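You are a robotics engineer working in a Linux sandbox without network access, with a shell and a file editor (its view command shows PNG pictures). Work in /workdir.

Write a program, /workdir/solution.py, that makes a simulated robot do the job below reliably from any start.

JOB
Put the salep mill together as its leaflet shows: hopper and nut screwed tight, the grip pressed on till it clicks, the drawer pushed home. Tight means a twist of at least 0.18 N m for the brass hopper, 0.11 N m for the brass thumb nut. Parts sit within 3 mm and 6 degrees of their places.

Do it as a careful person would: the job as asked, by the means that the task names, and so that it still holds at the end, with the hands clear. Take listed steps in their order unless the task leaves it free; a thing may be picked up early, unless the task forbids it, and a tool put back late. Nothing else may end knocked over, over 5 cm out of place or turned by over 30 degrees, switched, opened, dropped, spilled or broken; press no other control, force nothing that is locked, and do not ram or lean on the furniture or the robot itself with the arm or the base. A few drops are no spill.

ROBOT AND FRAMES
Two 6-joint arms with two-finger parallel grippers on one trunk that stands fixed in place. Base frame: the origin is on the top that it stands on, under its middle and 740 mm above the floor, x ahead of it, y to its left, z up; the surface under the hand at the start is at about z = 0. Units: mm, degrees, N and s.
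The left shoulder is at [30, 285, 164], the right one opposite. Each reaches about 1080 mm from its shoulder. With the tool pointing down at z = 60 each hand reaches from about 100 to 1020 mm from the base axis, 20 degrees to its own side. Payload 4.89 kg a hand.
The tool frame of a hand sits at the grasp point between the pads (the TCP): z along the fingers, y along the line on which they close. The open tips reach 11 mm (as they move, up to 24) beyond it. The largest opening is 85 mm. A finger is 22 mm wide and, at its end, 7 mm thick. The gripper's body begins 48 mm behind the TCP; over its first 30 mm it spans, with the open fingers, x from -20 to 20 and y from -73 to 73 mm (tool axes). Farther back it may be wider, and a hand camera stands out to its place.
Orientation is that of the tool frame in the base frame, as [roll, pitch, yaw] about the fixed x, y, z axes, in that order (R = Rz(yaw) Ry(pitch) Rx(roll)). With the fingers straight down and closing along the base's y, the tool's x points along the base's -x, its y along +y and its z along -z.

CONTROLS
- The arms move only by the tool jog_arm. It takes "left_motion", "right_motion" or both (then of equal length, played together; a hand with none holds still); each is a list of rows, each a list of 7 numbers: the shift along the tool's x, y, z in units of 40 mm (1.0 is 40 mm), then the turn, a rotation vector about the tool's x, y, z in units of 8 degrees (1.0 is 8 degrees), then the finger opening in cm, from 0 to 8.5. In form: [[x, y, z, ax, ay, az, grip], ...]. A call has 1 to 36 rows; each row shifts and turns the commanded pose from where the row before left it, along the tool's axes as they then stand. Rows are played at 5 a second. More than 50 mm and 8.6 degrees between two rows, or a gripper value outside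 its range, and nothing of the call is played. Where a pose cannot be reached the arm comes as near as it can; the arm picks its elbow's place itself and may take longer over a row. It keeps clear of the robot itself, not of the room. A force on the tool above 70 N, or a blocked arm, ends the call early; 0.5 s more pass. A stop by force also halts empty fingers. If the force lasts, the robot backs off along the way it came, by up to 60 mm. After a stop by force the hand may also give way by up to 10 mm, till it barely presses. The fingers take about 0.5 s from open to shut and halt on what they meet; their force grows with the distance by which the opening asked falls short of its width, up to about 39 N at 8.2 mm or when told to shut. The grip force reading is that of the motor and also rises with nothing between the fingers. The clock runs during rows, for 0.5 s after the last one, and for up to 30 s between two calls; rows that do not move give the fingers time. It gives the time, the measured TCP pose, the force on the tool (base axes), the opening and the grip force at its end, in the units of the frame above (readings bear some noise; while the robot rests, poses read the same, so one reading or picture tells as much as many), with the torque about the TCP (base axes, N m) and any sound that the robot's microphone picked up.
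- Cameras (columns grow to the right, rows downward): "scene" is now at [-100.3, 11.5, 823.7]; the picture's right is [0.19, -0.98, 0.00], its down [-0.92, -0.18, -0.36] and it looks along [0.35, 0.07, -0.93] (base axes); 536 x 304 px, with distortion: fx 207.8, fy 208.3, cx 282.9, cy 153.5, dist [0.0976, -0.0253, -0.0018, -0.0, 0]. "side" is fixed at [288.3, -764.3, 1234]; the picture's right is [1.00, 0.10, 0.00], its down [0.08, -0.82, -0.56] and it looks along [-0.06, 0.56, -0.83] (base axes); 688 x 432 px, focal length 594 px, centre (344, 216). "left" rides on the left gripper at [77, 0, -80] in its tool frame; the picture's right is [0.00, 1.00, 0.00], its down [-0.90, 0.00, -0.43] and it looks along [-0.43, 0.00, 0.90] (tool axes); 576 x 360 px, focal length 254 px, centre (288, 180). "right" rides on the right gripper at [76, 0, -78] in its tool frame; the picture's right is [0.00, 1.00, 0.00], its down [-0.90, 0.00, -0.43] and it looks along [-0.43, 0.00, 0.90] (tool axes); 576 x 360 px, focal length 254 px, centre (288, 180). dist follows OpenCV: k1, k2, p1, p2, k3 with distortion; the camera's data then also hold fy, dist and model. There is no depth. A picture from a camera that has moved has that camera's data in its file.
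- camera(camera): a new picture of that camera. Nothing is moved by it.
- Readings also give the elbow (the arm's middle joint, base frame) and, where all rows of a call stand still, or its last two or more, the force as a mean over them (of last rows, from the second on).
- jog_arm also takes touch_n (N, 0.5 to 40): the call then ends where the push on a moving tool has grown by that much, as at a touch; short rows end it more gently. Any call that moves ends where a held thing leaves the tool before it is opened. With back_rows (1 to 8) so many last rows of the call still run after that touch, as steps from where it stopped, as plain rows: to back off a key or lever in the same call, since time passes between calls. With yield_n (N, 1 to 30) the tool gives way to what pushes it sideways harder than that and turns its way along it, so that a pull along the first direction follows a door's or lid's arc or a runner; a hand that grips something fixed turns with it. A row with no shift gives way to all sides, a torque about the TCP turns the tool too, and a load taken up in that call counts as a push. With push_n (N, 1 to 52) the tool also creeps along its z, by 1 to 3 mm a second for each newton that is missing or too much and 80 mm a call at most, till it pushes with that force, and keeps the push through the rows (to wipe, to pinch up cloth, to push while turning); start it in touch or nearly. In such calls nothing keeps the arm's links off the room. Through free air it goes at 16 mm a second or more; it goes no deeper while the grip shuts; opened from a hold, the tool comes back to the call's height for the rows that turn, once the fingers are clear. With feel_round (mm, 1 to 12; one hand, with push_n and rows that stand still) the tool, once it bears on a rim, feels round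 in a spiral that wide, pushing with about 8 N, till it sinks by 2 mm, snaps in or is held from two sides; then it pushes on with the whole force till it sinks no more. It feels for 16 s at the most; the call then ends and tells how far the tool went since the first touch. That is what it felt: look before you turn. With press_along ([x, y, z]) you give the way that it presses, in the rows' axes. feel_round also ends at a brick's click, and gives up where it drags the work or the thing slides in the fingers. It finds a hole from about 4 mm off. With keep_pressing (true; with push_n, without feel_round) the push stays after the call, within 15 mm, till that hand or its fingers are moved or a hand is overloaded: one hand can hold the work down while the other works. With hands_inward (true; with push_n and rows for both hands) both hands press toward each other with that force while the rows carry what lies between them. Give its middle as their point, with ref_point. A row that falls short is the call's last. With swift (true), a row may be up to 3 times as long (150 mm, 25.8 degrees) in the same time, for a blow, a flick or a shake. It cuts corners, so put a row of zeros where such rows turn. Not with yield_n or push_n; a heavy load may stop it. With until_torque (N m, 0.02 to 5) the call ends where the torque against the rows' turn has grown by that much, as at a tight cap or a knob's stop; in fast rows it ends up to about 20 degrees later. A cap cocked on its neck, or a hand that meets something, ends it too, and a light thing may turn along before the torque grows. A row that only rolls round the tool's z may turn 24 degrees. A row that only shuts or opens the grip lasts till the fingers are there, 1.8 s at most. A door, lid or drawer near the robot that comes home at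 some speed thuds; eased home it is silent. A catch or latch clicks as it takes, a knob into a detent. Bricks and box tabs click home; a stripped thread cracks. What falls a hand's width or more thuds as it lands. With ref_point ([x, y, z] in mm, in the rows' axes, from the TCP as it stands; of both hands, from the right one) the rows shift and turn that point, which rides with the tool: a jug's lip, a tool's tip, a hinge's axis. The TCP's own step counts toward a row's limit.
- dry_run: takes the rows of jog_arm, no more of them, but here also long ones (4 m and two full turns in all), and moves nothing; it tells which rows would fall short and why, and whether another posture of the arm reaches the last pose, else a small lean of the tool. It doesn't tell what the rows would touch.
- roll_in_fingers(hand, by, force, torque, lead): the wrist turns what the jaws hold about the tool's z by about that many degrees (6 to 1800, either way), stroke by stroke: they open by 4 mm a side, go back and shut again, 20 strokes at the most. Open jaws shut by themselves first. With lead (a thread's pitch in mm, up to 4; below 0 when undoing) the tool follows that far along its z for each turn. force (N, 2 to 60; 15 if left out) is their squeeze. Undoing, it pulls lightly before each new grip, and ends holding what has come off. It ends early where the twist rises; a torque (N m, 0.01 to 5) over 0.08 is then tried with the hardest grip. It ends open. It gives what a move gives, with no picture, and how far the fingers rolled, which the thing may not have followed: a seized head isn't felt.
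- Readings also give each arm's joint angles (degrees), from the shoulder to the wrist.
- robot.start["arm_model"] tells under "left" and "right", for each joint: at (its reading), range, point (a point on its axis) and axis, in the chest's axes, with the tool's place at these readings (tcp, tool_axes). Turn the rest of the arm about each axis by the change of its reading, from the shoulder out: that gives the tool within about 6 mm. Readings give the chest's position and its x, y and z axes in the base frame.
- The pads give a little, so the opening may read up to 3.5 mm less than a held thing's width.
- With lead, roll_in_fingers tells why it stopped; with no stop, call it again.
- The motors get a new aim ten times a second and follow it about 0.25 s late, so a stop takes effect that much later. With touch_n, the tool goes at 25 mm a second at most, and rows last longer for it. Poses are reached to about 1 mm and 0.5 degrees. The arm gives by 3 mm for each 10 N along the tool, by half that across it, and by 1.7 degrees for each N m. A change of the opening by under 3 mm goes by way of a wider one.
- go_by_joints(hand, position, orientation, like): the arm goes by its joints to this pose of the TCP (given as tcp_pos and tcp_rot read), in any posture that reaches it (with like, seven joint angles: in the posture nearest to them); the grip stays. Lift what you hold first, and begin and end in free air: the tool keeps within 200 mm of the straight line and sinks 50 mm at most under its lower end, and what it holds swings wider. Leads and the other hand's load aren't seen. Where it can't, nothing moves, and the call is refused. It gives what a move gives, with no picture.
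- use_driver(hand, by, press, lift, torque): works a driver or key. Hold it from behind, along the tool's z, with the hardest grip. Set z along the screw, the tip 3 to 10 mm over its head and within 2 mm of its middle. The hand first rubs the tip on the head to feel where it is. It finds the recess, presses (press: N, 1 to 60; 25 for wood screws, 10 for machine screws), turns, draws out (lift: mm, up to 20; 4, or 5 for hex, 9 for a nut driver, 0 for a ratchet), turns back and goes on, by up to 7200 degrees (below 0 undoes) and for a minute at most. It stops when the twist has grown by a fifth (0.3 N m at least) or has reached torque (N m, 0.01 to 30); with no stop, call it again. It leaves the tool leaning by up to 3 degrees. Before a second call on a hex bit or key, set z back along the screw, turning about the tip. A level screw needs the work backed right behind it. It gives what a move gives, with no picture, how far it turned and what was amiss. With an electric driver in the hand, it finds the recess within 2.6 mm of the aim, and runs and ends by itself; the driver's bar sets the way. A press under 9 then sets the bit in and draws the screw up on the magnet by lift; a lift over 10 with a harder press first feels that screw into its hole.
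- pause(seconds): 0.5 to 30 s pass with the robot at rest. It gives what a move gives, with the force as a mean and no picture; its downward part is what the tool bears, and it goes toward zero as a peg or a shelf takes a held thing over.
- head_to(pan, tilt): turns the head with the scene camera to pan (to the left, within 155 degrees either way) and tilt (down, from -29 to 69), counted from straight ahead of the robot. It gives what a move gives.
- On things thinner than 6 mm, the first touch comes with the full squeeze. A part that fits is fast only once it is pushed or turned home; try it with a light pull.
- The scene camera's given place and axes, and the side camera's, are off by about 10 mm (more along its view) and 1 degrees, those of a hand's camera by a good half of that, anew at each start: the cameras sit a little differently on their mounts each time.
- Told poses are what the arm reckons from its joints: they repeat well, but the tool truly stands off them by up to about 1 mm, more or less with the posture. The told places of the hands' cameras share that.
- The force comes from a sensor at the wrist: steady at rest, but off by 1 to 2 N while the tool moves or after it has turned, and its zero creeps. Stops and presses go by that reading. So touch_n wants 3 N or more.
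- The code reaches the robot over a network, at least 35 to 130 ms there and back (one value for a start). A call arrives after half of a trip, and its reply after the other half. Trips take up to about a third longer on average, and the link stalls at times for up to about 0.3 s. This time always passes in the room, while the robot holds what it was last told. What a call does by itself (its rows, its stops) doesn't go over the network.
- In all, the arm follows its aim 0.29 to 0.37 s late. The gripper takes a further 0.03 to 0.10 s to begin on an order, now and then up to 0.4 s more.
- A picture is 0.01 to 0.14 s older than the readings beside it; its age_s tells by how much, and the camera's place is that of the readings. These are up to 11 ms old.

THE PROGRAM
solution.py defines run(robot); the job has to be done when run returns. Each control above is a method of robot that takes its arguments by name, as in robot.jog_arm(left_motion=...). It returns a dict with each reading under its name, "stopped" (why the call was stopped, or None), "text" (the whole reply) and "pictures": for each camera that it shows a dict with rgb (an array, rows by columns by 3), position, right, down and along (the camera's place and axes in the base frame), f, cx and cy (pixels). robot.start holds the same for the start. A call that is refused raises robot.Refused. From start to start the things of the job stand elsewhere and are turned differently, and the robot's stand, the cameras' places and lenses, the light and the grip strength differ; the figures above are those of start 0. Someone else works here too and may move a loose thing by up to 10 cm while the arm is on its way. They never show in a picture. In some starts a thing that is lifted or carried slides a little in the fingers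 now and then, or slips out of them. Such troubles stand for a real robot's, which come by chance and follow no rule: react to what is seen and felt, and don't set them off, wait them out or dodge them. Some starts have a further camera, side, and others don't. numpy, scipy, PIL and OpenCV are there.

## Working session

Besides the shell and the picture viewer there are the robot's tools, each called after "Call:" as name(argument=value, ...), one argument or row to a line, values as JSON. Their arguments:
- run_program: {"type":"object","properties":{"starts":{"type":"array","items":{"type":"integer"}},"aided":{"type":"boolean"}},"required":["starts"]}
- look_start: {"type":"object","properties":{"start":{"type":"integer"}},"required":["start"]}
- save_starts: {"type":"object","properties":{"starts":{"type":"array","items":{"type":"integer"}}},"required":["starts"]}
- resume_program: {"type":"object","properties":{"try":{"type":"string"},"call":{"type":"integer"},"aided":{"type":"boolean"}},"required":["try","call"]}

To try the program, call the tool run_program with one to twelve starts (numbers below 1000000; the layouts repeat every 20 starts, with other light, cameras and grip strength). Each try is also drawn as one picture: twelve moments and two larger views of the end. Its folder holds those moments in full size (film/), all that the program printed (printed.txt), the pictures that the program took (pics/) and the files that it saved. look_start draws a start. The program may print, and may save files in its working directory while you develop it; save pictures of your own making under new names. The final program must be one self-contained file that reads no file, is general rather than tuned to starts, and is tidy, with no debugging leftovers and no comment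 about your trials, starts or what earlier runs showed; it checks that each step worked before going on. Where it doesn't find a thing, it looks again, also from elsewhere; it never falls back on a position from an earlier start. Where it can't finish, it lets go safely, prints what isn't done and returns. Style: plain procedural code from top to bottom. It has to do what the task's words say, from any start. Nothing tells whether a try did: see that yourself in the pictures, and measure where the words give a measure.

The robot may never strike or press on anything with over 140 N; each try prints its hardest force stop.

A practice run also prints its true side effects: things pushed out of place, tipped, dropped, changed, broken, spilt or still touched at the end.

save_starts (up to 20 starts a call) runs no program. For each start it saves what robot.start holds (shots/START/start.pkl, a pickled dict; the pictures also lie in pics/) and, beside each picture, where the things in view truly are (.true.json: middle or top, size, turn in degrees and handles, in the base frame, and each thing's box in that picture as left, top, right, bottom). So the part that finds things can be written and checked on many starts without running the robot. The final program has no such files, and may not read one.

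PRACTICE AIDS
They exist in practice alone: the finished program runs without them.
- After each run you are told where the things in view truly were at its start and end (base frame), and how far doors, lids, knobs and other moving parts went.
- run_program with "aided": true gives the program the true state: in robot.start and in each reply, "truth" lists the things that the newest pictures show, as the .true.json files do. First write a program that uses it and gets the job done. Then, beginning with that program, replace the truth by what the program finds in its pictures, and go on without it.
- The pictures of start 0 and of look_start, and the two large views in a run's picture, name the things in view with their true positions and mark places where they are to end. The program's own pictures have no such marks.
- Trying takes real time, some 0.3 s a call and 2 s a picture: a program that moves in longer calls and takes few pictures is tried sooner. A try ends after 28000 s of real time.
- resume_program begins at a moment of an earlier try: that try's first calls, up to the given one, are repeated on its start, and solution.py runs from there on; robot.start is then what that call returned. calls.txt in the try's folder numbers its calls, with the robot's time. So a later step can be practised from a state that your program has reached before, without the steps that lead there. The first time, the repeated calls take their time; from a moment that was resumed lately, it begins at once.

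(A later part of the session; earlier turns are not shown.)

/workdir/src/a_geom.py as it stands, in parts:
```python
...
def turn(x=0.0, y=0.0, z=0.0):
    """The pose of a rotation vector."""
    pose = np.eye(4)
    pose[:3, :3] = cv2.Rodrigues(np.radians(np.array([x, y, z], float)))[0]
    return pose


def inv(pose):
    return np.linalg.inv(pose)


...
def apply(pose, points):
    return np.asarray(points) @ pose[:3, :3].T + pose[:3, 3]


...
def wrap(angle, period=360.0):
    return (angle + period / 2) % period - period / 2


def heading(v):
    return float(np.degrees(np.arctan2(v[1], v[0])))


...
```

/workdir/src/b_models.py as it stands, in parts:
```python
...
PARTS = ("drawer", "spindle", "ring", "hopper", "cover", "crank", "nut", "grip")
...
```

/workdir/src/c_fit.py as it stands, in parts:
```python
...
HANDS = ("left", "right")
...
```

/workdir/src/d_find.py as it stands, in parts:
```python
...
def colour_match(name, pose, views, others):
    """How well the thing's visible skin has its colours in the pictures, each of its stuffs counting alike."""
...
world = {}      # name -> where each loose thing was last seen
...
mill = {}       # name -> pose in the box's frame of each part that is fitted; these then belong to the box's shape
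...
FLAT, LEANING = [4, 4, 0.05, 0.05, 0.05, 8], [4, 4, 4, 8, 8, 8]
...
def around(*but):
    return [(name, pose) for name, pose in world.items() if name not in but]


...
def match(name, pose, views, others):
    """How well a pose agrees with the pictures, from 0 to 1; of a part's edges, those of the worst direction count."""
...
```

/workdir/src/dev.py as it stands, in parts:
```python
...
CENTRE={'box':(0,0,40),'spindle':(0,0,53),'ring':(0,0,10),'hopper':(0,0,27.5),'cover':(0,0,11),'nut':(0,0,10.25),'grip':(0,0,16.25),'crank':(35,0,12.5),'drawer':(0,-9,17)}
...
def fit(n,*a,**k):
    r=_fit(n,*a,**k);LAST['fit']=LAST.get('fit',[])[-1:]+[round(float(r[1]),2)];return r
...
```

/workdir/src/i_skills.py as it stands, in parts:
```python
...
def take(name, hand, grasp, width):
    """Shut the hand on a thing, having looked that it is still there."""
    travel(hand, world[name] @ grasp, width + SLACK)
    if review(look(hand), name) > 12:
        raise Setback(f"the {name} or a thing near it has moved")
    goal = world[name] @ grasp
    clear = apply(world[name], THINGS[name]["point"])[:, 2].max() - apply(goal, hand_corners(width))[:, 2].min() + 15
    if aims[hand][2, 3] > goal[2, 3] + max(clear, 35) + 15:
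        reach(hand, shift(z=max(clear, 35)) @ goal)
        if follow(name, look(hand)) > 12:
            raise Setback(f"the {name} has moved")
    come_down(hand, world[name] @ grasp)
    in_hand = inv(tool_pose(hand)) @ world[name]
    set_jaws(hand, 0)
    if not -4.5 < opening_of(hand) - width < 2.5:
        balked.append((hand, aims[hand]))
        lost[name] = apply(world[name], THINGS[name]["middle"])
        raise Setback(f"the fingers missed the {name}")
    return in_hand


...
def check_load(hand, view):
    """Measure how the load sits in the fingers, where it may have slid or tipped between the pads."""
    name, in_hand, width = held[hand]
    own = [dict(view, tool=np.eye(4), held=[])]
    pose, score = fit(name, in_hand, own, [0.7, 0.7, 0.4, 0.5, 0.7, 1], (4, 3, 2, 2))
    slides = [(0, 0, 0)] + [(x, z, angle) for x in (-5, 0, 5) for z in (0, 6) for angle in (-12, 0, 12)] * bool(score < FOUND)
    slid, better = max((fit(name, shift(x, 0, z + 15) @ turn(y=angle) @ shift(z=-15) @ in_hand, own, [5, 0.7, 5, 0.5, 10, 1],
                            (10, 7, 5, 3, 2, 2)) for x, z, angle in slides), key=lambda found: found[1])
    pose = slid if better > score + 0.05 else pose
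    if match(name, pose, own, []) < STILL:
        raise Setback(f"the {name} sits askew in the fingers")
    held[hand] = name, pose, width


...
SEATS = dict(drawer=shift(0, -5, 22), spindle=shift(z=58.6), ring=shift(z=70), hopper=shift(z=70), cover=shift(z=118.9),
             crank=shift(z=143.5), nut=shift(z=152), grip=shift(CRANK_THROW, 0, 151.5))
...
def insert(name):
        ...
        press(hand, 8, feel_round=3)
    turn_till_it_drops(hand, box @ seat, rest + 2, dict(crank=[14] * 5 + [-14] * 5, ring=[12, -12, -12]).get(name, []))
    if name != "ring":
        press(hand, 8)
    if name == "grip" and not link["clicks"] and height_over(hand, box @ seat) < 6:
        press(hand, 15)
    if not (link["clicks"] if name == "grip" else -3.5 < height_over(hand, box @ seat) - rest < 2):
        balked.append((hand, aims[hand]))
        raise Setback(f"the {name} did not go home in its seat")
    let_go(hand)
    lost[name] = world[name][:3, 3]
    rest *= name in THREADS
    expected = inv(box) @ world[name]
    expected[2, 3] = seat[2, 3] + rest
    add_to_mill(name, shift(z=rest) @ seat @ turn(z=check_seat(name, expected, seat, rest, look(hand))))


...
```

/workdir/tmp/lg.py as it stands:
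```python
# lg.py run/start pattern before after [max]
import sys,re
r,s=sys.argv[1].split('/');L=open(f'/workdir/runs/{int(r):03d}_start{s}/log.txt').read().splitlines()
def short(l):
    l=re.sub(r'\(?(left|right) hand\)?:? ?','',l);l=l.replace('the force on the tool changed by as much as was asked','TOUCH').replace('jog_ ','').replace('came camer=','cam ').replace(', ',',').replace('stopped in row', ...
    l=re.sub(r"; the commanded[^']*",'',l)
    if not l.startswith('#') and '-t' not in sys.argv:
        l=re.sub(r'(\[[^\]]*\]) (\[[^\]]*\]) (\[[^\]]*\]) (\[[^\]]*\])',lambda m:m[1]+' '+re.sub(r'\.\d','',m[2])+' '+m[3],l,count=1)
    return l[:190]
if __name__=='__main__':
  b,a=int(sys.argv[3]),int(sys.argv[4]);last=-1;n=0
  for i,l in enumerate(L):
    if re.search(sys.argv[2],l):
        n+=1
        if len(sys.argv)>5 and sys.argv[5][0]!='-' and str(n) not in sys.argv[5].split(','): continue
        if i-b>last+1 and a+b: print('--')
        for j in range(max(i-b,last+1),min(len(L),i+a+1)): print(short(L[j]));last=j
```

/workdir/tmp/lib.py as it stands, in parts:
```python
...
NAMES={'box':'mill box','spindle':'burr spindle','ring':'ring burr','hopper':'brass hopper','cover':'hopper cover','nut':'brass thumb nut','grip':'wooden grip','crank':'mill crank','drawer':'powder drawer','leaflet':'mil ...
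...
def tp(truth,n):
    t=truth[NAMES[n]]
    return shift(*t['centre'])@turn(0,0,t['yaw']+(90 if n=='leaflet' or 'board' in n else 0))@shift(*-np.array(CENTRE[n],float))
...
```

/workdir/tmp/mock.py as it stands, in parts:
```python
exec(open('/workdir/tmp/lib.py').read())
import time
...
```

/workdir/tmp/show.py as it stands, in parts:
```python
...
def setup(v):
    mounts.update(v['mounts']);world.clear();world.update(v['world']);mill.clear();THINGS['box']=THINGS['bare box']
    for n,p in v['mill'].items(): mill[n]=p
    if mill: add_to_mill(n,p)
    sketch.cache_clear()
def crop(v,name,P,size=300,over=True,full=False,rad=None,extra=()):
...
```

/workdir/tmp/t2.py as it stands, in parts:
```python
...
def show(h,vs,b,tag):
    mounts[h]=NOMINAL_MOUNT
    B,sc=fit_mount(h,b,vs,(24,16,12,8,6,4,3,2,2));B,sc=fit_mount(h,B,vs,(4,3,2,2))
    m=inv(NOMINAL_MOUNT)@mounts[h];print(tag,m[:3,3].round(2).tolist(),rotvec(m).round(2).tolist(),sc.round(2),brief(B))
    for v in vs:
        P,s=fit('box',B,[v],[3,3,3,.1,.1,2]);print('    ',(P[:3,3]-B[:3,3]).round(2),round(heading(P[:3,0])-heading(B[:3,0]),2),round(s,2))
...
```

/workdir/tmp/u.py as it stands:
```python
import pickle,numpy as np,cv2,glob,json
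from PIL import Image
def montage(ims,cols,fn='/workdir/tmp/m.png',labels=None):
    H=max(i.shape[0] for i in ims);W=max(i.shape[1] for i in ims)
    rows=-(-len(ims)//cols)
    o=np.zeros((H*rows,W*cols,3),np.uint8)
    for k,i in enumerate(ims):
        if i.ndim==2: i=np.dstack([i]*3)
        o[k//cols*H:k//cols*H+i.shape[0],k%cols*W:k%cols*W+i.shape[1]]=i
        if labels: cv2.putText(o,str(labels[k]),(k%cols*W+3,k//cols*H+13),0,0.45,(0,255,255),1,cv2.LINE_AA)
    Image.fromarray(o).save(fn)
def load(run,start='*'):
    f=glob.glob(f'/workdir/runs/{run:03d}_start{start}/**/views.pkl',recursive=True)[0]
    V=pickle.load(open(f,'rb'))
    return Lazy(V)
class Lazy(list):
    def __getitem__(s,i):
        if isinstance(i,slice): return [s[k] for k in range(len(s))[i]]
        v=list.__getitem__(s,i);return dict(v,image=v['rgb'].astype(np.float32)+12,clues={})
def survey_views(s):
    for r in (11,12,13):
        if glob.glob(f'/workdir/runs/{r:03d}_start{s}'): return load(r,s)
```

View /workdir/tmp/m.png

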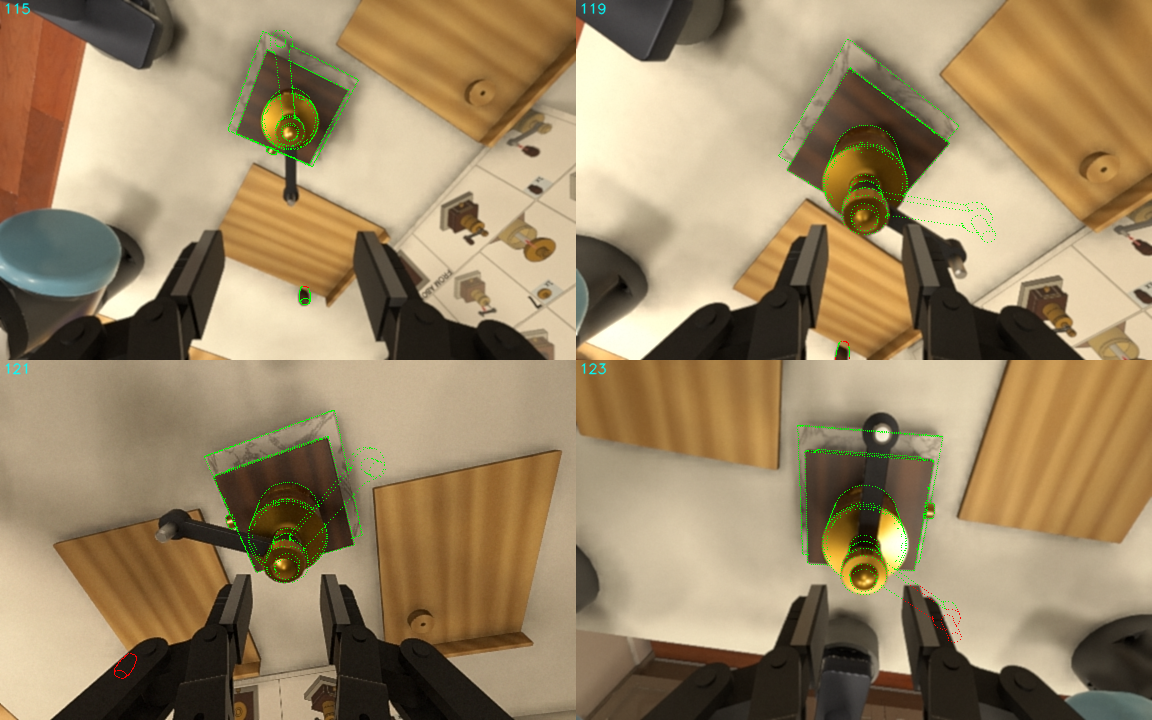

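```bash
cd /workdir && export OMP_NUM_THREADS=1 OPENBLAS_NUM_THREADS=1 && cat > tmp/ck3.py <<'E'
exec(open('/workdir/tmp/show.py').read())
import time
V=Lazy(pickle.load(open('/workdir/tmp/ck.pkl','rb')))
last=None
for i in range(len(V)):
    v=V[i];v['mill']={k:p for k,p in v['mill'].items() if k!='crank'}
    if v['by'][-1].startswith('work'): continue
    if v['id'].split(':')[0]!=last: setup(v);last=v['id'].split(':')[0]
    world.update(v['world'])
    box=fit("box", world["box"], [v], [2, 2, 0.7, 0.15, 0.15, 2], (4,3, 2, 2), around("box"))[0]
    T=v['truth'];true=wrap(T['mill crank']['yaw']-heading(box[:,0]))
    O=[("nut", box @ mill["nut"])];t=time.time()
    F=[fit('crank',box@SEATS['crank']@turn(z=a)@turn(y=1.5),[v],[3,3,0.7,1.5,1.5,4],(6,4,3,2,2),O) for a in range(0,360,5)]
    t=time.time()-t
    A=np.array([heading((inv(box)@p)[:,0]) for p,s in F]);s=np.array([s for p,s in F]);m=np.array([match('crank',p,[v],O) for p,_ in F])
    far=np.abs(wrap(A-true))>8;b=np.argmax(s*~far);P=F[b][0]
    print(v['id'],v['by'][-1][:4],f'da {wrap(A[b]-true):.1f} fit {s[~far].max():.2f}/{s[far].max():.2f} match {m[~far].max():.2f}/{m[far].max():.2f}',(apply(P,CENTRE['crank'])-T['mill crank']['centre']).round(1),'hub',(inv(box)@P)[:3,3].round(1))
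print(t)
E
python tmp/ck3.py
```

```text
16/0:109 look da -0.5 fit 0.64/0.40 match 0.54/0.28 [ 1.  -0.2 -0.3] hub [ -0.   -0.9 143.7]
16/0:111 swin da -0.3 fit 0.59/0.48 match 0.47/0.31 [-0.  -0.4 -0.1] hub [  0.5   1.  143.3]
16/0:115 fetc da 0.1 fit 0.72/0.43 match 0.67/0.29 [ 0.4  1.  -0.1] hub [  0.5   0.4 143.4]
16/0:116 inse da 0.1 fit 0.70/0.51 match 0.63/0.33 [ 0.4  0.9 -0.3] hub [  0.4   0.6 143.4]
16/13:71 look da 0.1 fit 0.80/0.41 match 0.70/0.31 [ 0.4 -0.6  0.3] hub [  1.6   0.3 143.4]
16/13:73 swin da -0.7 fit 0.71/0.51 match 0.32/0.24 [-0.7 -1.3  0.3] hub [  1.2   0.6 143.6]
16/13:75 swin da 0.7 fit 0.66/0.45 match 0.33/0.22 [0.  1.2 0.2] hub [ -0.4  -1.  143.6]
16/13:77 swin da -0.2 fit 0.74/0.46 match 0.69/0.33 [1.  0.7 0.3] hub [ -0.9  -0.2 143.3]
16/13:79 swin da -0.2 fit 0.60/0.43 match 0.53/0.31 [ 0.7 -0.5 -0.1] hub [  0.5  -0.2 143.4]
16/3:69 look da 0.3 fit 0.57/0.35 match 0.53/0.30 [0.1 0.6 0.1] hub [1.000e-01 1.500e+00 1.435e+02]
16/3:71 swin da -0.1 fit 0.66/0.45 match 0.49/0.28 [ 0.5 -0.3 -0.2] hub [  1.2   0.2 143.3]
16/3:75 fetc da 0.1 fit 0.69/0.36 match 0.60/0.17 [1.3 0.1 0.1] hub [  0.9  -0.2 143.5]
16/3:76 inse da -0.3 fit 0.70/0.43 match 0.52/0.17 [ 1.7 -0.3  0.1] hub [  0.5   0.3 143.4]
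17/1:99 look da 0.7 fit 0.56/0.29 match 0.48/0.24 [ 0.2 -0.2  0.1] hub [-1.300e+00  1.000e-01  1.437e+02]
17/1:101 swin da -0.5 fit 0.67/0.39 match 0.64/0.28 [-0.2 -0.8  0.3] hub [  0.2   0.4 143.2]
17/1:105 fetc da -0.1 fit 0.76/0.24 match 0.55/0.19 [-0.5 -0.   0.4] hub [  0.9  -0.2 143.5]
17/1:106 inse da -0.3 fit 0.80/0.26 match 0.63/0.20 [-0.4  0.3  0.3] hub [  1.    0.  143.6]
17/10:148 look da 0.2 fit 0.59/0.37 match 0.51/0.28 [-0.3 -0.2 -0. ] hub [  0.8   0.2 143.6]
17/10:150 swin da -0.2 fit 0.66/0.46 match 0.62/0.37 [-1.4 -0.2  0.5] hub [ 2.00e-01 -1.00e-01  1.43e+02]
17/10:152 swin da 0.0 fit 0.64/0.55 match 0.32/0.41 [-0.3  0.2  0.7] hub [-1.000e-01  4.000e-01  1.435e+02]
17/10:154 swin da 0.5 fit 0.70/0.39 match 0.58/0.33 [-1.3 -0.3 -0.2] hub [ -0.5   0.6 143.4]
17/10:156 swin da -0.4 fit 0.54/0.50 match 0.27/0.36 [-0.9  0.   0.6] hub [  0.7   1.1 143.5]
17/5:90 look da -0.2 fit 0.62/0.33 match 0.47/0.22 [-1.   1.6 -0.1] hub [  0.2   1.1 143.4]
17/5:92 swin da 0.7 fit 0.47/0.41 match 0.33/0.19 [1.6 0.2 0.3] hub [  1.5   0.9 143.6]
17/6:92 look da 0.4 fit 0.57/0.28 match 0.50/0.20 [-1.   1.1  0.2] hub [  0.3   0.7 143.4]
17/6:94 swin da 0.3 fit 0.58/0.37 match 0.26/0.24 [-0.3  0.1  0. ] hub [  1.3   1.2 143.5]
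17/6:96 swin da -0.0 fit 0.51/0.36 match 0.36/0.24 [0.2 0.5 0.3] hub [  0.4   0.6 143.3]
17/6:98 swin da 1.3 fit 0.50/0.43 match 0.28/0.22 [0.6 0.5 0.4] hub [ -0.3   0.  143.7]
17/6:102 fetc da 0.7 fit 0.73/0.47 match 0.65/0.28 [-0.9  0.8  0.5] hub [ -0.   -0.8 143.5]
17/6:103 inse da -0.2 fit 0.69/0.44 match 0.54/0.22 [-0.1  0.9  0.3] hub [ -0.3   0.4 143.3]
17/7:138 look da 1.8 fit 0.57/0.33 match 0.49/0.27 [-0.5 -0.6 -0.1] hub [  0.8  -1.5 143.6]
17/7:140 swin da -0.5 fit 0.68/0.43 match 0.64/0.31 [-0.4 -0.5  0.2] hub [  0.4   0.2 143.2]
17/7:142 swin da -0.1 fit 0.63/0.44 match 0.32/0.31 [-0.3  1.3  0.7] hub [  0.7   0.3 143.5]
17/7:146 fetc da -0.6 fit 0.64/0.60 match 0.56/0.39 [ 0.1  0.7 -0.1] hub [  1.1   0.9 143.5]
17/7:147 inse da -0.0 fit 0.61/0.53 match 0.51/0.40 [ 0.2  1.5 -0.1] hub [  0.5   0.8 143.7]
17/9:115 look da -0.4 fit 0.64/0.28 match 0.40/0.20 [-1.2  0.8  0.6] hub [  0.6   0.3 143.4]
17/9:117 swin da -0.6 fit 0.64/0.49 match 0.46/0.29 [-0.1 -1.3 -0.4] hub [  0.3   0.8 143.4]
17/9:119 swin da -2.7 fit 0.47/0.46 match 0.24/0.22 [-0.5 -1.4  0.3] hub [  0.3   0.8 143.6]
17/9:121 swin da -0.5 fit 0.71/0.49 match 0.59/0.26 [ 0.8  0.7 -0. ] hub [ -0.3  -0.5 143.3]
17/9:123 swin da -0.6 fit 0.65/0.35 match 0.50/0.23 [-0.9 -0.8  0.2] hub [ 9.000e-01 -1.000e-01  1.437e+02]
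0.7579381465911865
```

```bash
cd /workdir && grep -H REPORT runs/01[67]_*/log.txt | sed 's/runs.//;s/.log.txt:# REPORT//' | grep -v "cra [0-9][0-9]"; cat > tmp/fin.py <<'E'
exec(open('/workdir/tmp/lib.py').read())
for a in sys.argv[1:]:
    r,s=a.split('/');V=load(int(r),s);o=[]
    L=[list.__getitem__(V,i) for i in range(len(V))]
    idx=[max(i for i,u in enumerate(L) if n not in u['mill']) for n in('cover','crank','nut')]+[max(i for i,u in enumerate(L) if u['held'] and u['held'][0][0]=='grip'),len(L)-1]
    for i in idx:
        T=L[i]['truth'];B=inv(tp(T,'box'))
        o.append(' '.join(f"{n[:2]}{(apply(B,T[NAMES[n]]['centre'])-apply(SEATS[n],CENTRE[n])).round(1).tolist()}t{T[NAMES[n]]['tilt']}".replace(', ',',') for n in (('spindle','cover','nut') if i<len(L)-1 else PARTS[1:]) if n in L[i]['mill']))
    print(a,*o[-2:],sep='\n   ')
E
python tmp/fin.py 16/0 16/3 17/1 17/5 17/6 17/7
```

```text
016_start0 dra 0.3/0 spi 1.1/1 rin 1.4/0 hop 0.5/0 cov 1.0/0 cra 2.7/1 nut 2.1/1 gri 2.0/1 crank dir 0.0
016_start13 dra 1.1/0 spi 1.1/2 rin 1.0/0 hop 0.5/0 cov 2.0/0 cra 3.7/2 nut 3.1/2 gri 3.4/2 crank dir 1.0
016_start3 dra 1.0/0 spi 1.1/1 rin 1.0/0 hop 0.5/0 cov 1.0/0 cra 2.3/1 nut 2.1/1 gri 2.2/1 crank dir 2.0
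017_start1 dra 0.8/0 spi 1.1/2 rin 0.0/0 hop 0.5/0 cov 1.4/0 cra 2.8/2 nut 2.4/2 gri 2.8/2 crank dir -1.0
017_start10 dra 1.1/0 spi 1.1/1 rin 1.0/0 hop 0.5/0 cov 1.0/0 cra 3.4/1 nut 2.4/1 gri 400.6/0 crank dir 39.0
017_start5 dra 1.2/0 spi 1.1/2 rin 0.0/0 hop 0.5/0 cov 1.0/0 cra 3.5/2 nut 3.2/2 gri 2.7/2 crank dir -1.0
017_start6 dra 1.4/0 spi 0.4/1 rin 0.0/0 hop 0.5/0 cov 0.1/0 cra 1.7/1 nut 0.8/1 gri 0.7/1 crank dir 1.0
017_start7 dra 0.0/0 spi 1.1/2 rin 0.0/0 hop 0.5/0 cov 1.0/0 cra 3.3/2 nut 2.1/2 gri 2.2/2 crank dir 2.0
017_start9 dra 0.5/0 spi 2.0/2 rin 0.0/0 hop 0.5/0 cov 2.0/0 cra 4.1/2 nut 3.1/2 gri 528.0/35 crank dir -16.0
16/0
   sp[-0.0,0.0,0.4]t1 co[-0.0,0.0,0.1]t0 nu[1.0,0.2,0.8]t1
   sp[1.0,0.2,0.4]t1 ri[-0.8,-1.1,0.0]t0 ho[-0.0,0.0,0.5]t0 co[1.0,0.2,0.1]t0 cr[2.3,0.8,-1.0]t1 nu[2.0,0.3,0.8]t1 gr[1.8,0.6,-0.7]t1
16/3
   sp[1.0,0.1,0.4]t0 co[0.0,0.0,0.1]t0 nu[1.0,0.1,0.8]t0
   sp[1.0,0.1,0.4]t1 ri[-1.0,-0.1,0.0]t0 ho[0.0,0.0,0.5]t0 co[1.0,0.1,0.1]t0 cr[2.0,1.6,-1.0]t1 nu[2.0,0.1,0.8]t1 gr[2.0,2.2,-0.8]t1
17/1
   sp[0.0,0.0,0.4]t0 co[0.0,0.0,0.1]t0 nu[0.9,0.5,0.8]t0
   sp[0.9,0.5,0.4]t2 ri[0.0,0.0,0.0]t0 ho[0.0,0.0,0.5]t0 co[1.3,-0.4,0.1]t0 cr[2.6,-1.1,-1.0]t2 nu[2.2,0.0,0.8]t2 gr[2.7,-1.2,-0.8]t2
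17/5
   sp[-0.0,0.0,0.4]t1 co[1.0,0.1,0.1]t0 nu[1.0,0.1,0.8]t1
   sp[1.0,0.1,0.4]t2 ri[-0.0,0.0,0.0]t0 ho[-0.0,0.0,0.5]t0 co[1.0,0.1,0.1]t0 cr[3.3,-1.0,-1.0]t2 nu[3.1,-0.7,0.8]t2 gr[2.5,-1.2,-0.8]t2
17/6
   sp[0.0,0.0,0.4]t0 co[-0.2,1.0,0.1]t0 nu[0.0,0.0,0.8]t0
   sp[0.0,0.0,0.4]t1 ri[0.0,0.0,0.0]t0 ho[0.0,0.0,0.5]t0 co[0.0,0.0,0.1]t0 cr[1.3,0.7,-1.0]t1 nu[0.0,0.0,0.8]t1 gr[0.7,1.4,0.3]t1
17/7
   sp[0.0,1.0,0.4]t1 co[0.0,0.0,0.1]t0 nu[1.0,1.0,0.8]t1
   sp[1.0,0.0,0.4]t2 ri[0.0,0.0,0.0]t0 ho[0.0,0.0,0.5]t0 co[1.0,0.0,0.1]t0 cr[3.0,2.0,-1.0]t2 nu[2.0,0.0,0.8]t2 gr[2.0,3.0,-0.8]t2
```

```bash
cd /workdir && awk '/STEP insert grip/{f=1} f' runs/017_start5/log.txt | grep -E "^# (SETB|load|put_down|choose|spot|TRULY|INJ|follow grip|drag)" | cut -c1-150 | sed 's/, /,/g' | awk '!/spot/{print;n=0} /spot/{if(n++<3)print}' | head -70
```

```text
# choose_grasp grip right [0.0,0.0,35.3] y-150.0 t180.0 [ 14. 236. 123.  -0.  -0.  16.] 
# follow grip [0.67] d0.4 [355.6,-210.9,10.0] y-0.3 t0.0 ERR [0.6,0.1,0.2] true y55.0 t0 
# follow grip [0.72] d0.3 [355.4,-211.1,10.0] y-0.3 t0.0 ERR [0.4,-0.1,0.2] true y55.0 t0 
# load grip [0.71,0.74] [0.1,-0.8,-0.1] [-0.2,0.2,0.0]  ERR [0.5,0.3,-0.8] true y54.0 t1
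# INJECT grip
# SETBACK the grip slipped out of the fingers 
# spot grip [0.0,0.0,0.0] y0.0 t0.0 0.00 ERR [-273.0,588.0,-19.8] true y115.0 t124 
# spot grip [0.0,0.0,0.0] y0.0 t0.0 0.00 ERR [-273.0,588.0,-19.8] true y115.0 t124 
# spot grip [59.9,-606.3,0.0] y0.1 t0.0 0.33 ERR [-213.1,-18.3,-19.7] true y115.0 t124 (5s)
# SETBACK the right hand did not get to its place (out of reach) 
# spot box [310.2,93.8,0.0] y-96.0 t0.0 0.50 ERR [-0.7,-0.2,0.0] true y-96.0 t0 
# spot box [310.7,93.6,0.0] y-96.2 t0.1 0.58 ERR [-0.2,-0.4,0.0] true y-96.0 t0 
# spot grip [0.0,0.0,0.0] y0.0 t0.0 0.00 ERR [-273.0,588.0,-19.8] true y115.0 t124 
# SETBACK the right hand did not get to its place (out of reach) 
# spot grip [0.0,0.0,0.0] y0.0 t0.0 0.00 ERR [-273.0,588.0,-19.8] true y115.0 t124 
# spot grip [0.0,0.0,0.0] y0.0 t0.0 0.00 ERR [-273.0,588.0,-19.8] true y115.0 t124 
# spot grip [58.8,-607.9,0.0] y-0.0 t0.0 0.31 ERR [-214.2,-19.9,-19.7] true y115.0 t124 (4s)
# SETBACK the right hand did not get to its place (out of reach) 
# spot box [310.2,93.7,0.0] y-95.9 t0.0 0.49 ERR [-0.7,-0.3,0.0] true y-96.0 t0 
# spot box [310.7,93.7,0.0] y-96.2 t0.0 0.58 ERR [-0.3,-0.3,0.0] true y-96.0 t0 
# spot grip [0.0,0.0,0.0] y0.0 t0.0 0.00 ERR [-273.0,588.0,-19.8] true y115.0 t124 
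# SETBACK the right hand did not get to its place (out of reach) 
# spot grip [0.0,0.0,0.0] y0.0 t0.0 0.00 ERR [-273.0,588.0,-19.8] true y115.0 t124 
# spot grip [0.0,0.0,0.0] y0.0 t0.0 0.00 ERR [-273.0,588.0,-19.8] true y115.0 t124 
# spot grip [59.0,-606.8,0.0] y-0.1 t0.0 0.30 ERR [-214.0,-18.8,-19.7] true y115.0 t124 (6s)
# SETBACK the grip is nowhere to be seen 
# spot box [310.2,94.1,0.0] y-96.0 t0.0 0.48 ERR [-0.8,0.1,0.0] true y-96.0 t0 
# spot box [310.7,93.6,0.0] y-96.3 t0.0 0.59 ERR [-0.3,-0.4,0.0] true y-96.0 t0 
# spot grip [0.0,0.0,0.0] y0.0 t0.0 0.00 ERR [-273.0,588.0,-19.8] true y115.0 t124 
# SETBACK the right hand did not get to its place (out of reach) 
# spot grip [0.0,0.0,0.0] y0.0 t0.0 0.00 ERR [-273.0,588.0,-19.8] true y115.0 t124 
# spot grip [0.0,0.0,0.0] y0.0 t0.0 0.00 ERR [-273.0,588.0,-19.8] true y115.0 t124 
# spot grip [60.6,-606.0,0.0] y-0.3 t0.0 0.29 ERR [-212.4,-18.0,-19.7] true y115.0 t124 (5s)
# SETBACK the grip is nowhere to be seen 
# spot box [310.4,94.1,0.0] y-96.1 t0.0 0.49 ERR [-0.6,0.0,0.0] true y-96.0 t0 
# spot box [310.7,93.6,0.0] y-96.2 t0.0 0.59 ERR [-0.2,-0.4,0.0] true y-96.0 t0 
# spot grip [0.0,0.0,0.0] y0.0 t0.0 0.00 ERR [-273.0,588.0,-19.8] true y115.0 t124 
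# SETBACK the right hand did not get to its place (out of reach) 
# spot grip [0.0,0.0,0.0] y0.0 t0.0 0.00 ERR [-273.0,588.0,-19.8] true y115.0 t124 
# spot grip [0.0,0.0,0.0] y0.0 t0.0 0.00 ERR [-273.0,588.0,-19.8] true y115.0 t124 
# spot grip [59.4,-607.1,-0.0] y-0.0 t0.0 0.25 ERR [-213.6,-19.1,-19.8] true y115.0 t124 (5s)
# SETBACK the grip is nowhere to be seen 
# spot box [310.4,94.1,0.0] y-96.0 t0.0 0.49 ERR [-0.6,0.1,0.0] true y-96.0 t0 
# spot box [310.6,93.6,0.0] y-96.2 t0.0 0.58 ERR [-0.4,-0.4,0.0] true y-96.0 t0 
# spot grip [0.0,0.0,0.0] y0.0 t0.0 0.00 ERR [-273.0,588.0,-19.8] true y115.0 t124 
# SETBACK the grip is nowhere to be seen 
# spot grip [0.0,0.0,0.0] y0.0 t0.0 0.00 ERR [-273.0,588.0,-19.8] true y115.0 t124 
# spot grip [0.0,0.0,0.0] y0.0 t0.0 0.00 ERR [-273.0,588.0,-19.8] true y115.0 t124 
# spot grip [60.4,-606.2,0.0] y-0.1 t0.0 0.25 ERR [-212.6,-18.2,-19.7] true y115.0 t124 (6s)
# SETBACK the grip is nowhere to be seen 
# spot box [310.5,94.0,0.0] y-96.1 t0.0 0.51 ERR [-0.5,0.0,0.0] true y-96.0 t0 
# spot grip [0.0,0.0,0.0] y0.0 t0.0 0.00 ERR [-273.0,588.0,-19.8] true y115.0 t124 
# spot grip [0.0,0.0,0.0] y0.0 t0.0 0.00 ERR [-273.0,588.0,-19.8] true y115.0 t124 
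# SETBACK the grip is nowhere to be seen 
# spot grip [500.6,-209.9,9.3] y-0.2 t7.8 0.12 ERR [229.8,378.0,-10.6] true y115.0 t124 
# spot grip [0.0,0.0,0.0] y0.0 t0.0 0.00 ERR [-273.0,588.0,-19.8] true y115.0 t124 
# spot grip [60.0,-605.4,0.0] y-0.2 t0.0 0.27 ERR [-213.0,-17.4,-19.7] true y115.0 t124 (7s)
# SETBACK the grip is nowhere to be seen 
# spot box [310.4,93.8,0.0] y-96.1 t0.0 0.48 ERR [-0.5,-0.2,0.0] true y-96.0 t0 
# spot box [310.8,93.7,0.0] y-96.3 t0.1 0.61 ERR [-0.2,-0.3,0.0] true y-96.0 t0 
# spot grip [0.0,0.0,0.0] y0.0 t0.0 0.00 ERR [-273.0,588.0,-19.8] true y115.0 t124 
# choose_grasp grip left [18.0,4.8,16.2] y-75.0 t90.0 [-17. 206. 147. -12. -13. 102.] 
# SETBACK the grip is not where it was {'grip': [0.25,0.23,0.18,0.22]}
# spot grip [361.5,132.9,81.9] y-7.3 t90.0 0.36 ERR [72.3,722.0,45.9] true y115.0 t124 
# spot grip [335.7,135.1,68.8] y1.1 t8.2 0.26 ERR [62.9,720.8,48.9] true y115.0 t124 
# spot grip [361.0,132.8,84.1] y-39.4 t94.1 0.36 ERR [71.8,720.5,46.9] true y115.0 t124 
# SETBACK the grip is nowhere to be seen 
# spot box [310.5,93.8,0.0] y-96.3 t0.0 0.55 ERR [-0.5,-0.2,0.0] true y-96.0 t0 
# spot grip [360.9,132.2,81.9] y0.1 t90.0 0.35 ERR [71.6,720.0,45.9] true y115.0 t124 
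# spot grip [346.9,130.3,79.0] y-141.5 t87.1 0.28 ERR [58.1,721.9,43.9] true y115.0 t124 (3s)
```

```bash
cd /workdir && for d in runs/01[5-7]_*; do echo -n "${d#runs/}: "; grep -E "^# (SETB|INJ)" $d/log.txt | sed -E 's/# SETBACK the //; s/ \{.*//; s/ \(stopped.*/ TOUCH/; s/slipped out of the fingers/SLIP/; s/or a thing near it has moved/near-moved/; s/hand did not get to its place//; s/is nowhere to be seen/nowhere/; s/did not go home in its seat/nohome/; s/sits askew in the fingers/askew/; s/is not where it was/notwhere/; s/# INJECT/INJ/; s/ +$//' | uniq -c | awk '{c=$1;$1="";printf "%s%s;",$0,(c>1?" x" c:"")}' | cut -c1-520; echo; done
```

```text
015_start0:  right (out of reach); left (out of reach); ring near-moved x8;

015_start3:  ring near-moved x6; ring did not sink into its seat; ring has moved;

015_start6:  drawer notwhere; box notwhere x3; right TOUCH; left TOUCH; right TOUCH; left TOUCH; box notwhere; right TOUCH; left TOUCH;

015_start9:  spindle notwhere x2; ring has moved; ring near-moved x2; ring has moved x2; ring near-moved x3;

016_start0:  spindle SLIP; fingers missed the spindle; spindle notwhere; spindle SLIP; left TOUCH; spindle SLIP; ring SLIP x2; cover SLIP; nut SLIP; right (out of reach); # SETBACK turning the nut failed: the grip shut on nothing;

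016_start12:  drawer notwhere; drawer SLIP; fingers missed the spindle; spindle SLIP x4; cover SLIP; crank SLIP; # SETBACK no grip on the crank lets it be fitted x3; nut SLIP; grip SLIP; # SETBACK no grip on the crank lets it be fitted x4;

016_start13:  drawer has moved; right TOUCH; crank SLIP; # SETBACK no grip on the grip lets it be fitted x2; grip SLIP;

016_start3:  drawer SLIP; cover has moved;

016_start6:  ring near-moved; ring SLIP; ring notwhere; ring near-moved; ring notwhere x5; ring near-moved;

016_start9:  drawer missed its opening; ring does not sit in its seat; ring notwhere x4; ring near-moved x2; fingers missed the ring; ring near-moved x2;

017_start1:  drawer missed its opening; INJ crank; crank SLIP; crank has moved; crank notwhere; INJ nut; nut SLIP;

017_start10:  drawer missed its opening x3; ring SLIP x2; INJ hopper; hopper SLIP; hopper near-moved; hopper has moved x2; hopper nohome x2; hopper SLIP; hopper has moved; INJ crank; crank SLIP; crank nohome x6; grip nohome x15; right TOUCH; grip nohome x4;

017_start2:  ring near-moved x20;

017_start4:  hopper has moved; drawer near-moved x2; ring SLIP; INJ cover; cover SLIP; right TOUCH x8; cover notwhere x5; right TOUCH; cover notwhere; right TOUCH x3; cover notwhere;

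017_start5:  drawer near-moved; drawer has moved; drawer near-moved; cover has moved; cover near-moved; INJ crank; crank SLIP; INJ grip; grip SLIP; right (out of reach) x4; grip nowhere; right (out of reach); grip nowhere; right (out of reach); grip nowhere x5; grip notwhere; grip nowhere; right (out of reach); grip notwhere;

017_start6:  INJ drawer; drawer SLIP; drawer missed its opening; INJ ring; ring SLIP; crank SLIP x2; right TOUCH;

017_start7:  drawer near-moved x4; INJ drawer; drawer SLIP; hopper has moved; crank SLIP; INJ crank; crank SLIP; # SETBACK no grip on the crank lets it be fitted; crank SLIP;

017_start9:  INJ drawer; drawer SLIP; drawer near-moved x4; right (out of reach) x2; INJ nut; nut SLIP; grip nohome x10; box nowhere x30;
```

```bash
cd /workdir && export OMP_NUM_THREADS=1 OPENBLAS_NUM_THREADS=1 && python tmp/lg.py 17/9 'SETBACK the box is nowhere' 60 0 1 | grep -E "^#|cam" | cut -c1-150 | head -40; python tmp/lg.py 17/9 'out of reach' 3 0 1,2| cut -c1-250;  python tmp/lg.py 17/5 'out of reach' 3 0 1,2| cut -c1-250; grep -m3 -o "'[^']*short[^']*'" runs/017_start5/log.txt
```

```text
708 cam left 1889.1       view 188
710 cam left 1891.2       view 189
712 cam left 1897.7       view 190
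# spot box [230.0,10.0,-0.0] y5.0 t0.1 0.33 ERR [0.0,-0.0,-0.0] true y6.0 t0 
714 cam left 1903.6       view 191
716 cam left 1907.3       view 192
# spot box [231.2,10.1,0.0] y5.2 t0.1 0.31 ERR [1.3,0.1,0.0] true y6.0 t0 
# spot box [230.0,10.0,-0.0] y5.0 t0.1 0.33 ERR [0.0,-0.0,-0.0] true y6.0 t0 
718 cam left 1915.7       view 193
720 cam left 1919.4       view 194
# spot box [230.0,10.2,-0.0] y5.1 t0.0 0.31 ERR [0.0,0.3,-0.0] true y6.0 t0 
# spot box [229.6,9.3,-0.0] y5.5 t0.1 0.35 ERR [-0.4,-0.7,-0.0] true y6.0 t0 
722 cam left 1925.4       view 195
724 cam left 1929.2       view 196
# spot box [230.6,10.0,0.0] y5.1 t0.1 0.31 ERR [0.7,0.0,0.0] true y6.0 t0 
727 cam right 1937.1       view 197
729 cam right 1939.1       view 198
731 cam right 1941.8       view 199
733 cam right 1945.3       view 200
736 cam left 1952.7       view 201
738 cam left 1954.8       view 202
740 cam left 1957.5       view 203
742 cam left 1960.9       view 204
# spot box [229.6,9.3,-0.0] y5.5 t0.1 0.35 ERR [-0.4,-0.7,-0.0] true y6.0 t0 
744 cam left 1969.2       view 205
746 cam left 1973.0       view 206
# spot box [230.6,10.0,0.0] y5.0 t0.1 0.30 ERR [0.7,-0.0,0.0] true y6.0 t0 
# spot box [229.6,9.3,-0.0] y5.5 t0.1 0.35 ERR [-0.4,-0.7,-0.0] true y6.0 t0 
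748 cam left 1981.3       view 207
750 cam left 1985.0       view 208
# spot box [229.7,9.5,-0.0] y5.4 t0.0 0.33 ERR [-0.3,-0.6,-0.0] true y6.0 t0 
# spot box [229.0,9.0,0.1] y5.5 t0.2 0.40 ERR [-0.9,-1.0,0.1] true y6.0 t0 
752 cam left 1991.0       view 209
754 cam left 1994.7       view 210
# spot box [230.9,9.9,0.0] y5.1 t0.1 0.29 ERR [1.0,-0.1,0.0] true y6.0 t0 
# SETBACK the box is nowhere to be seen 
--
292 right=12 845.2 [242.9,-280.3,74.5] [-179,-0,-121] [-0.1,-0.1,0.1] 32.4 0.0 
293 cam right 845.2       view 92
# follow crank [0.48,0.48,0.26,0.26] d0.4 [244.3,-279.5,10.0] y44.2 t0.0 ERR [-0.5,-0.1,-0.5] true y44.0 t0 
294 right=10 touch=6 848.3 [243.3,-280.4,48.5] [-180,0,-120] [0.1,0.1,0.2] 32.4 0.1 ["out of reach,approached as far as the arm can: row 7 (row 7: the arm would meet the robot's body; "]
295 right=4 touch=6 849.2 [243.3,-280.4,48.6] [-180,0,-120] [0.1,-0.1,0.0] 32.4 0.1 ["out of reach,approached as far as the arm can: row 1 (row 1: the arm would meet the robot's body; "]
--
393 cam right 1020.4       view 107
# spot grip [76.5,-586.8,0.0] y-0.6 t0.0 0.14 ERR [-196.5,1.2,-19.7] true y115.0 t124 
# spot grip [-95.4,-562.9,11.9] y-89.9 t90.0 0.36 ERR [-368.7,8.8,-24.1] true y115.0 t124 (5s)
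394 right=20 1031.1 [-112.3,-586.3,206.2] [-179,0,7] [2.3,-2.2,0.4] 60.4 0.0 ['out of reach,approached as far as the arm can: row 19 (row 19: joint 1 at its end (1 is at the sho']
395 right=2 1031.9 [-114.3,-586.5,206.1] [-179,0,5] [2.7,-2.2,-0.5] 60.4 0.0 ['out of reach,approached as far as the arm can: row 1 (row 1: joint 1 at its end (1 is at the shoul']
```

```bash
cd /workdir && export OMP_NUM_THREADS=1 OPENBLAS_NUM_THREADS=1 && cat > tmp/t.py <<'E'
exec(open('/workdir/tmp/show.py').read())
import collections
S=pickle.load(open('/workdir/shots/0/start.pkl','rb'))
for h in HANDS: print(h,[(j['at'],j['range']) for j in S['arm_model'][h]['joints']] if 'joints' in S['arm_model'][h] else S['arm_model'][h])
C=collections.defaultdict(list)
for f in glob.glob('/workdir/shots/*/pics/*.true.json'):
    J=json.load(open(f));J=J if isinstance(J,list) else J.get('things',J)
    for t in J:
        if t['name'] not in NAMES.values(): C[t['name']].append((int(f.split('/')[3]),tuple(t.get('centre',t.get('top',()))),tuple(t.get('size',()))))
for k,v in C.items(): print(k,len(set(v)),sorted(set(v))[:3])
V=load(17,9);ims=[]
for i in(189,191):
    v=V[i];setup(v);ims.append(crop(v,'box',world['box'],360));print(colour_match('box',world['box'],[v],around('box')),fit('box',world['box'],[v],FLAT)[1])
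ims.append(np.array(Image.open('/workdir/start0/pics/000_scene.png').convert('RGB')))
montage(ims,3)
E
python tmp/t.py
```

```text
left {'at': [12.34, 2.72, 0.0, 85.58, 88.29, 89.95, 12.36], 'range': [[-170.0, 170.0], [-95.0, 112.0], [0.0, 0.0], [2.0, 164.0], [-66.0, 273.0], [-170.0, 170.0], [-175.0, 175.0]], 'point': [[60.0, 420.0, 0.0], [30.5, 285.2, 0.0], [30.5, 285.2, 0.0], [78.2, 408.8, 424.6], [461.0, 325.1, 436.2], [433.9, 201.0, 436.2], [531.5, 179.6, 336.1]], 'axis': [[0.0, 0.0, -1.0], [0.2138, 0.9769, 0.0], [0.0, 0.0, 0.0], [0.2138, 0.9769, 0.0], [-0.2138, -0.9769, 0.0], [0.9769, -0.2138, -0.0002], [0.0004, 0.0008, 1.0]], 'slides': [False, False, False, False, False, False, False], 'tcp': [531.4, 179.4, 194.1], 'tool_axes': [[-1.0, -0.0002, 0.0004], [-0.0002, 1.0, -0.0008], [-0.0004, -0.0008, -1.0]]}
right {'at': [-7.37, -2.45, 0.0, 90.71, 88.24, 89.98, -7.34], 'range': [[-170.0, 170.0], [-95.0, 112.0], [0.0, 0.0], [2.0, 164.0], [-66.0, 273.0], [-170.0, 170.0], [-175.0, 175.0]], 'point': [[60.0, -420.0, 0.0], [77.7, -283.1, 0.0], [77.7, -283.1, 0.0], [42.9, -410.7, 424.6], [431.5, -461.0, 436.5], [447.8, -335.0, 436.5], [546.9, -347.8, 336.5]], 'axis': [[0.0, 0.0, 1.0], [0.1283, 0.9917, 0.0], [0.0, 0.0, 0.0], [0.1283, 0.9917, 0.0], [-0.1283, -0.9917, 0.0], [-0.9917, 0.1283, 0.0005], [-0.0005, 0.0004, -1.0]], 'slides': [False, False, False, False, False, False, False], 'tcp': [546.8, -347.8, 194.4], 'tool_axes': [[-1.0, 0.0004, 0.0005], [0.0004, 1.0, 0.0004], [-0.0005, 0.0004, -1.0]]}
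0.6027185821061379 0.5824289775237195
0.5301175564318825 0.4180117331004971
```

View /workdir/tmp/m.png

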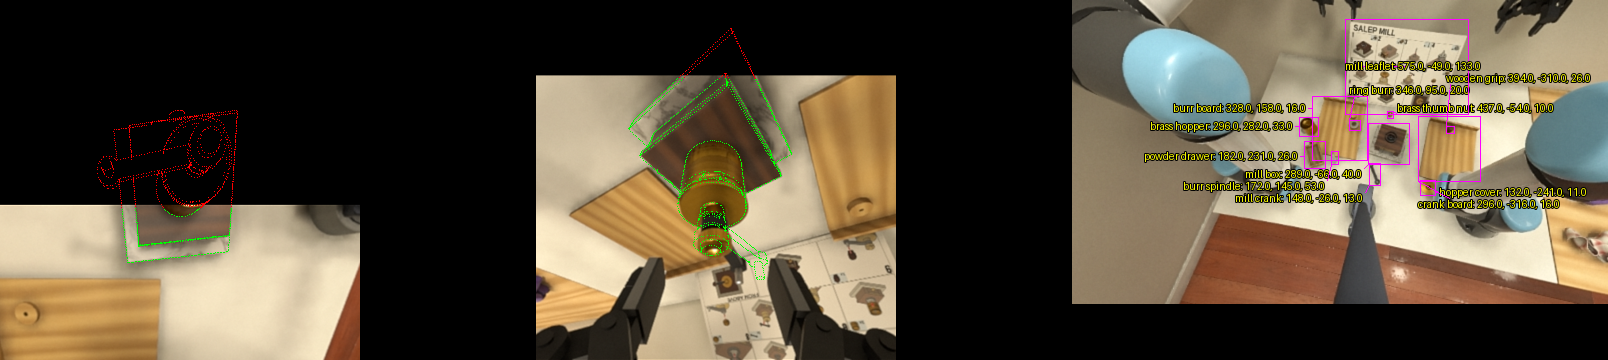

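```bash
cd /workdir && for d in runs/01[67]_*; do echo -n "${d#runs/0} "; grep -E "^# follow box" $d/log.txt | sed -E 's/# follow box \[([0-9.]+).*/\1/' | sort -n | awk '{a[NR]=$1} END{printf "%s %s %s; ",a[1],a[int(NR/4)+1],a[int(NR/2)+1]}'; done; echo; python tmp/lg.py 17/2 'STEP insert ring' 0 60 | grep "^#" | cut -c1-150 | head -16; grep "spot ring" runs/017_start2/log.txt
```

```text
16_start0 0.35 0.5 0.59; 16_start12 0.34 0.5 0.57; 16_start13 0.38 0.52 0.61; 16_start3 0.41 0.53 0.57; 16_start6 0.35 0.52 0.59; 16_start9 0.39 0.54 0.6; 17_start1 0.35 0.56 0.6; 17_start10 0.29 0.41 0.46; 17_start2 0.37 0.54 0.68; 17_start4 0.43 0.62 0.65; 17_start5 0.28 0.47 0.55; 17_start6 0.28 0.48 0.56; 17_start7 0.33 0.52 0.57; 17_start9 0.29 0.42 0.52; 
# STEP insert ring call 86 t 200.2
# choose_grasp ring left [2.3,8.5,34.9] y75.0 t155.0 [ -3. 281.  48. -25.   1.   1.] (10s)
# follow ring [0.66] d29.8 [537.4,270.0,0.0] y133.6 t0.0 ERR [-0.6,-0.0,0.0] true y103.0 t0 
# SETBACK the ring or a thing near it has moved 
# choose_grasp ring left [-7.6,-4.4,34.9] y30.0 t155.0 [ -5. 506. 132.  25.   5. -11.] (4s)
# follow ring [0.7] d30.3 [538.0,269.8,-0.0] y103.3 t0.0 ERR [-0.0,-0.2,-0.0] true y103.0 t0 
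# SETBACK the ring or a thing near it has moved 
# spot box [229.6,-6.6,0.0] y-32.1 t0.0 0.62 ERR [0.6,0.4,0.0] true y-32.0 t0 
# choose_grasp ring left [2.3,8.5,34.9] y75.0 t155.0 [ -2. 281.  48. -25.   0.   0.] (3s)
# follow ring [0.67] d29.5 [537.6,269.9,0.0] y132.8 t0.0 ERR [-0.4,-0.1,0.0] true y103.0 t0 
# SETBACK the ring or a thing near it has moved 
# choose_grasp ring left [-7.6,-4.4,34.9] y30.0 t155.0 [ -5. 506. 132.  24.   5. -11.] (4s)
# follow ring [0.69] d29.3 [538.2,270.0,-0.0] y103.5 t0.0 ERR [0.2,-0.0,-0.0] true y103.0 t0 
# SETBACK the ring or a thing near it has moved 
# spot box [229.6,-6.2,0.0] y-32.1 t0.0 0.65 ERR [0.5,0.7,0.0] true y-32.0 t0 
# choose_grasp ring left [2.3,8.5,34.9] y75.0 t155.0 [ -2. 282.  48. -25.   0.   1.] 
# spot ring [537.3, 270.5, 1.1] y103.8 t0.9 0.65 ERR [-0.8, 0.4, 1.1] true y103.0 t0 (16s)
```

```bash
cd /workdir && for a in 4 5 7 9 10; do echo "== $a"; grep -E "^# (follow|SETB|TRULY)|view [0-9]" runs/017_start$a/log.txt | awk '/view [0-9]/{v=$NF;buf=""} /^# (follow|TRULY)/{buf=buf "\n   " substr($0,3,135)} /has moved/{print v, substr($0,11,30) buf}' | sed 's/, /,/g' | head -24; done
```

```text
== 4
16 the hopper has moved 
   follow hopper [0.08,0.69] d57.3 [396.7,-24.8,0.0] y-1.3 t0.0 ERR [0.7,0.2,-0.5] true y169.0 t0 
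17 the drawer or a thing near it 
   follow drawer [0.68] d177.6 [191.4,341.6,43.1] y-178.1 t167.8 ERR [0.8,-0.6,0.3] true y2.0 t11 
19 the drawer or a thing near it 
   follow drawer [0.64] d177.1 [192.2,333.7,11.1] y1.6 t11.1 ERR [0.2,-1.9,1.5] true y2.0 t11 
== 5
24 the drawer or a thing near it 
   follow drawer [0.56] d178.4 [373.8,383.6,43.6] y-50.2 t180.0 ERR [-0.3,0.3,-0.4] true y130.0 t0 
   follow ring [0.46,0.44,0.44,0.44] d0.7 [399.1,223.9,10.0] y-115.9 t0.0 ERR [1.1,-0.1,0.0] true y-116.0 t0 
26 the drawer has moved 
   follow drawer [0.44,0.49] d178.2 [374.8,384.2,12.0] y130.1 t0.8 ERR [0.5,0.9,2.1] true y130.0 t0 
28 the drawer or a thing near it 
   follow drawer [0.53] d180.0 [373.5,383.5,43.6] y-50.1 t180.0 ERR [-0.6,0.3,-0.4] true y130.0 t0 
   follow ring [0.44,0.42,0.44,0.43] d1.3 [398.8,223.9,10.0] y-116.0 t0.0 ERR [0.8,-0.1,0.0] true y-116.0 t0 
62 the cover has moved 
   follow cover [0.05,0.65,0.64] d42.4 [414.0,-92.3,10.0] y-0.9 t0.0 ERR [-1.0,0.7,-0.0] true y59.0 t0 
63 the cover or a thing near it h
   follow cover [0.02,0.62] d51.9 [457.0,-121.3,10.0] y-0.9 t0.0 ERR [0.0,0.7,-0.0] true y60.0 t0 
== 7
23 the drawer or a thing near it 
   follow drawer [0.67] d180.0 [272.7,371.2,43.6] y-123.1 t180.0 ERR [-0.8,-0.7,-0.4] true y57.0 t0 
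24 the drawer or a thing near it 
   follow drawer [0.4,0.63,0.53,0.44] d180.0 [273.6,371.1,11.5] y56.5 t0.0 ERR [0.1,-0.9,1.5] true y57.0 t0 
26 the drawer or a thing near it 
   follow drawer [0.66] d180.0 [272.3,371.3,43.6] y-123.1 t180.0 ERR [-1.2,-0.6,-0.4] true y57.0 t0 
27 the drawer or a thing near it 
   follow drawer [0.45,0.43,0.51,0.44] d180.0 [272.3,371.5,10.0] y56.2 t0.0 ERR [-1.2,-0.5,0.0] true y57.0 t0 
53 the hopper has moved 
   follow hopper [0.17,0.63] d30.4 [303.2,267.4,10.0] y-2.6 t0.0 ERR [0.2,0.4,-0.5] true y-115.0 t0 
== 9
28 the drawer or a thing near it 
   follow drawer [0.6] d178.7 [397.9,334.7,41.0] y-27.8 t172.1 ERR [0.5,-0.7,0.2] true y153.0 t8 
39 the drawer or a thing near it 
   follow drawer [0.41,0.15,0.14,0.11] d179.9 [493.3,405.3,48.2] y120.4 t90.7 ERR [0.6,0.6,3.0] true y121.0 t90 
40 the drawer or a thing near it 
   follow drawer [0.47,0.17,0.14,0.06,0.18,0.15] d179.9 [460.2,386.8,47.1] y-59.7 t89.6 ERR [-3.2,-0.7,2.2] true y121.0 t90 
42 the drawer or a thing near it 
   follow drawer [0.48,0.16,0.14] d178.9 [493.7,402.3,49.2] y121.5 t88.7 ERR [1.0,-1.9,4.6] true y121.0 t90 
== 10
67 the hopper or a thing near it 
   follow hopper [0.66] d179.8 [284.1,163.1,38.5] y99.2 t91.7 ERR [0.7,-0.7,-1.3] true y9.0 t90 
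70 the hopper has moved 
   follow hopper [0.76] d179.0 [274.8,219.0,39.7] y-83.0 t90.9 ERR [0.3,0.8,0.3] true y9.0 t90 
72 the hopper has moved 
   follow hopper [0.65] d179.6 [283.8,163.8,39.1] y97.9 t90.5 ERR [0.3,-0.1,-0.2] true y9.0 t90 
86 the hopper has moved 
   follow hopper [0.44,0.21,0.24] d179.7 [455.7,305.4,37.1] y-27.6 t88.6 ERR [0.4,-0.8,-0.2] true y-117.0 t90 
```

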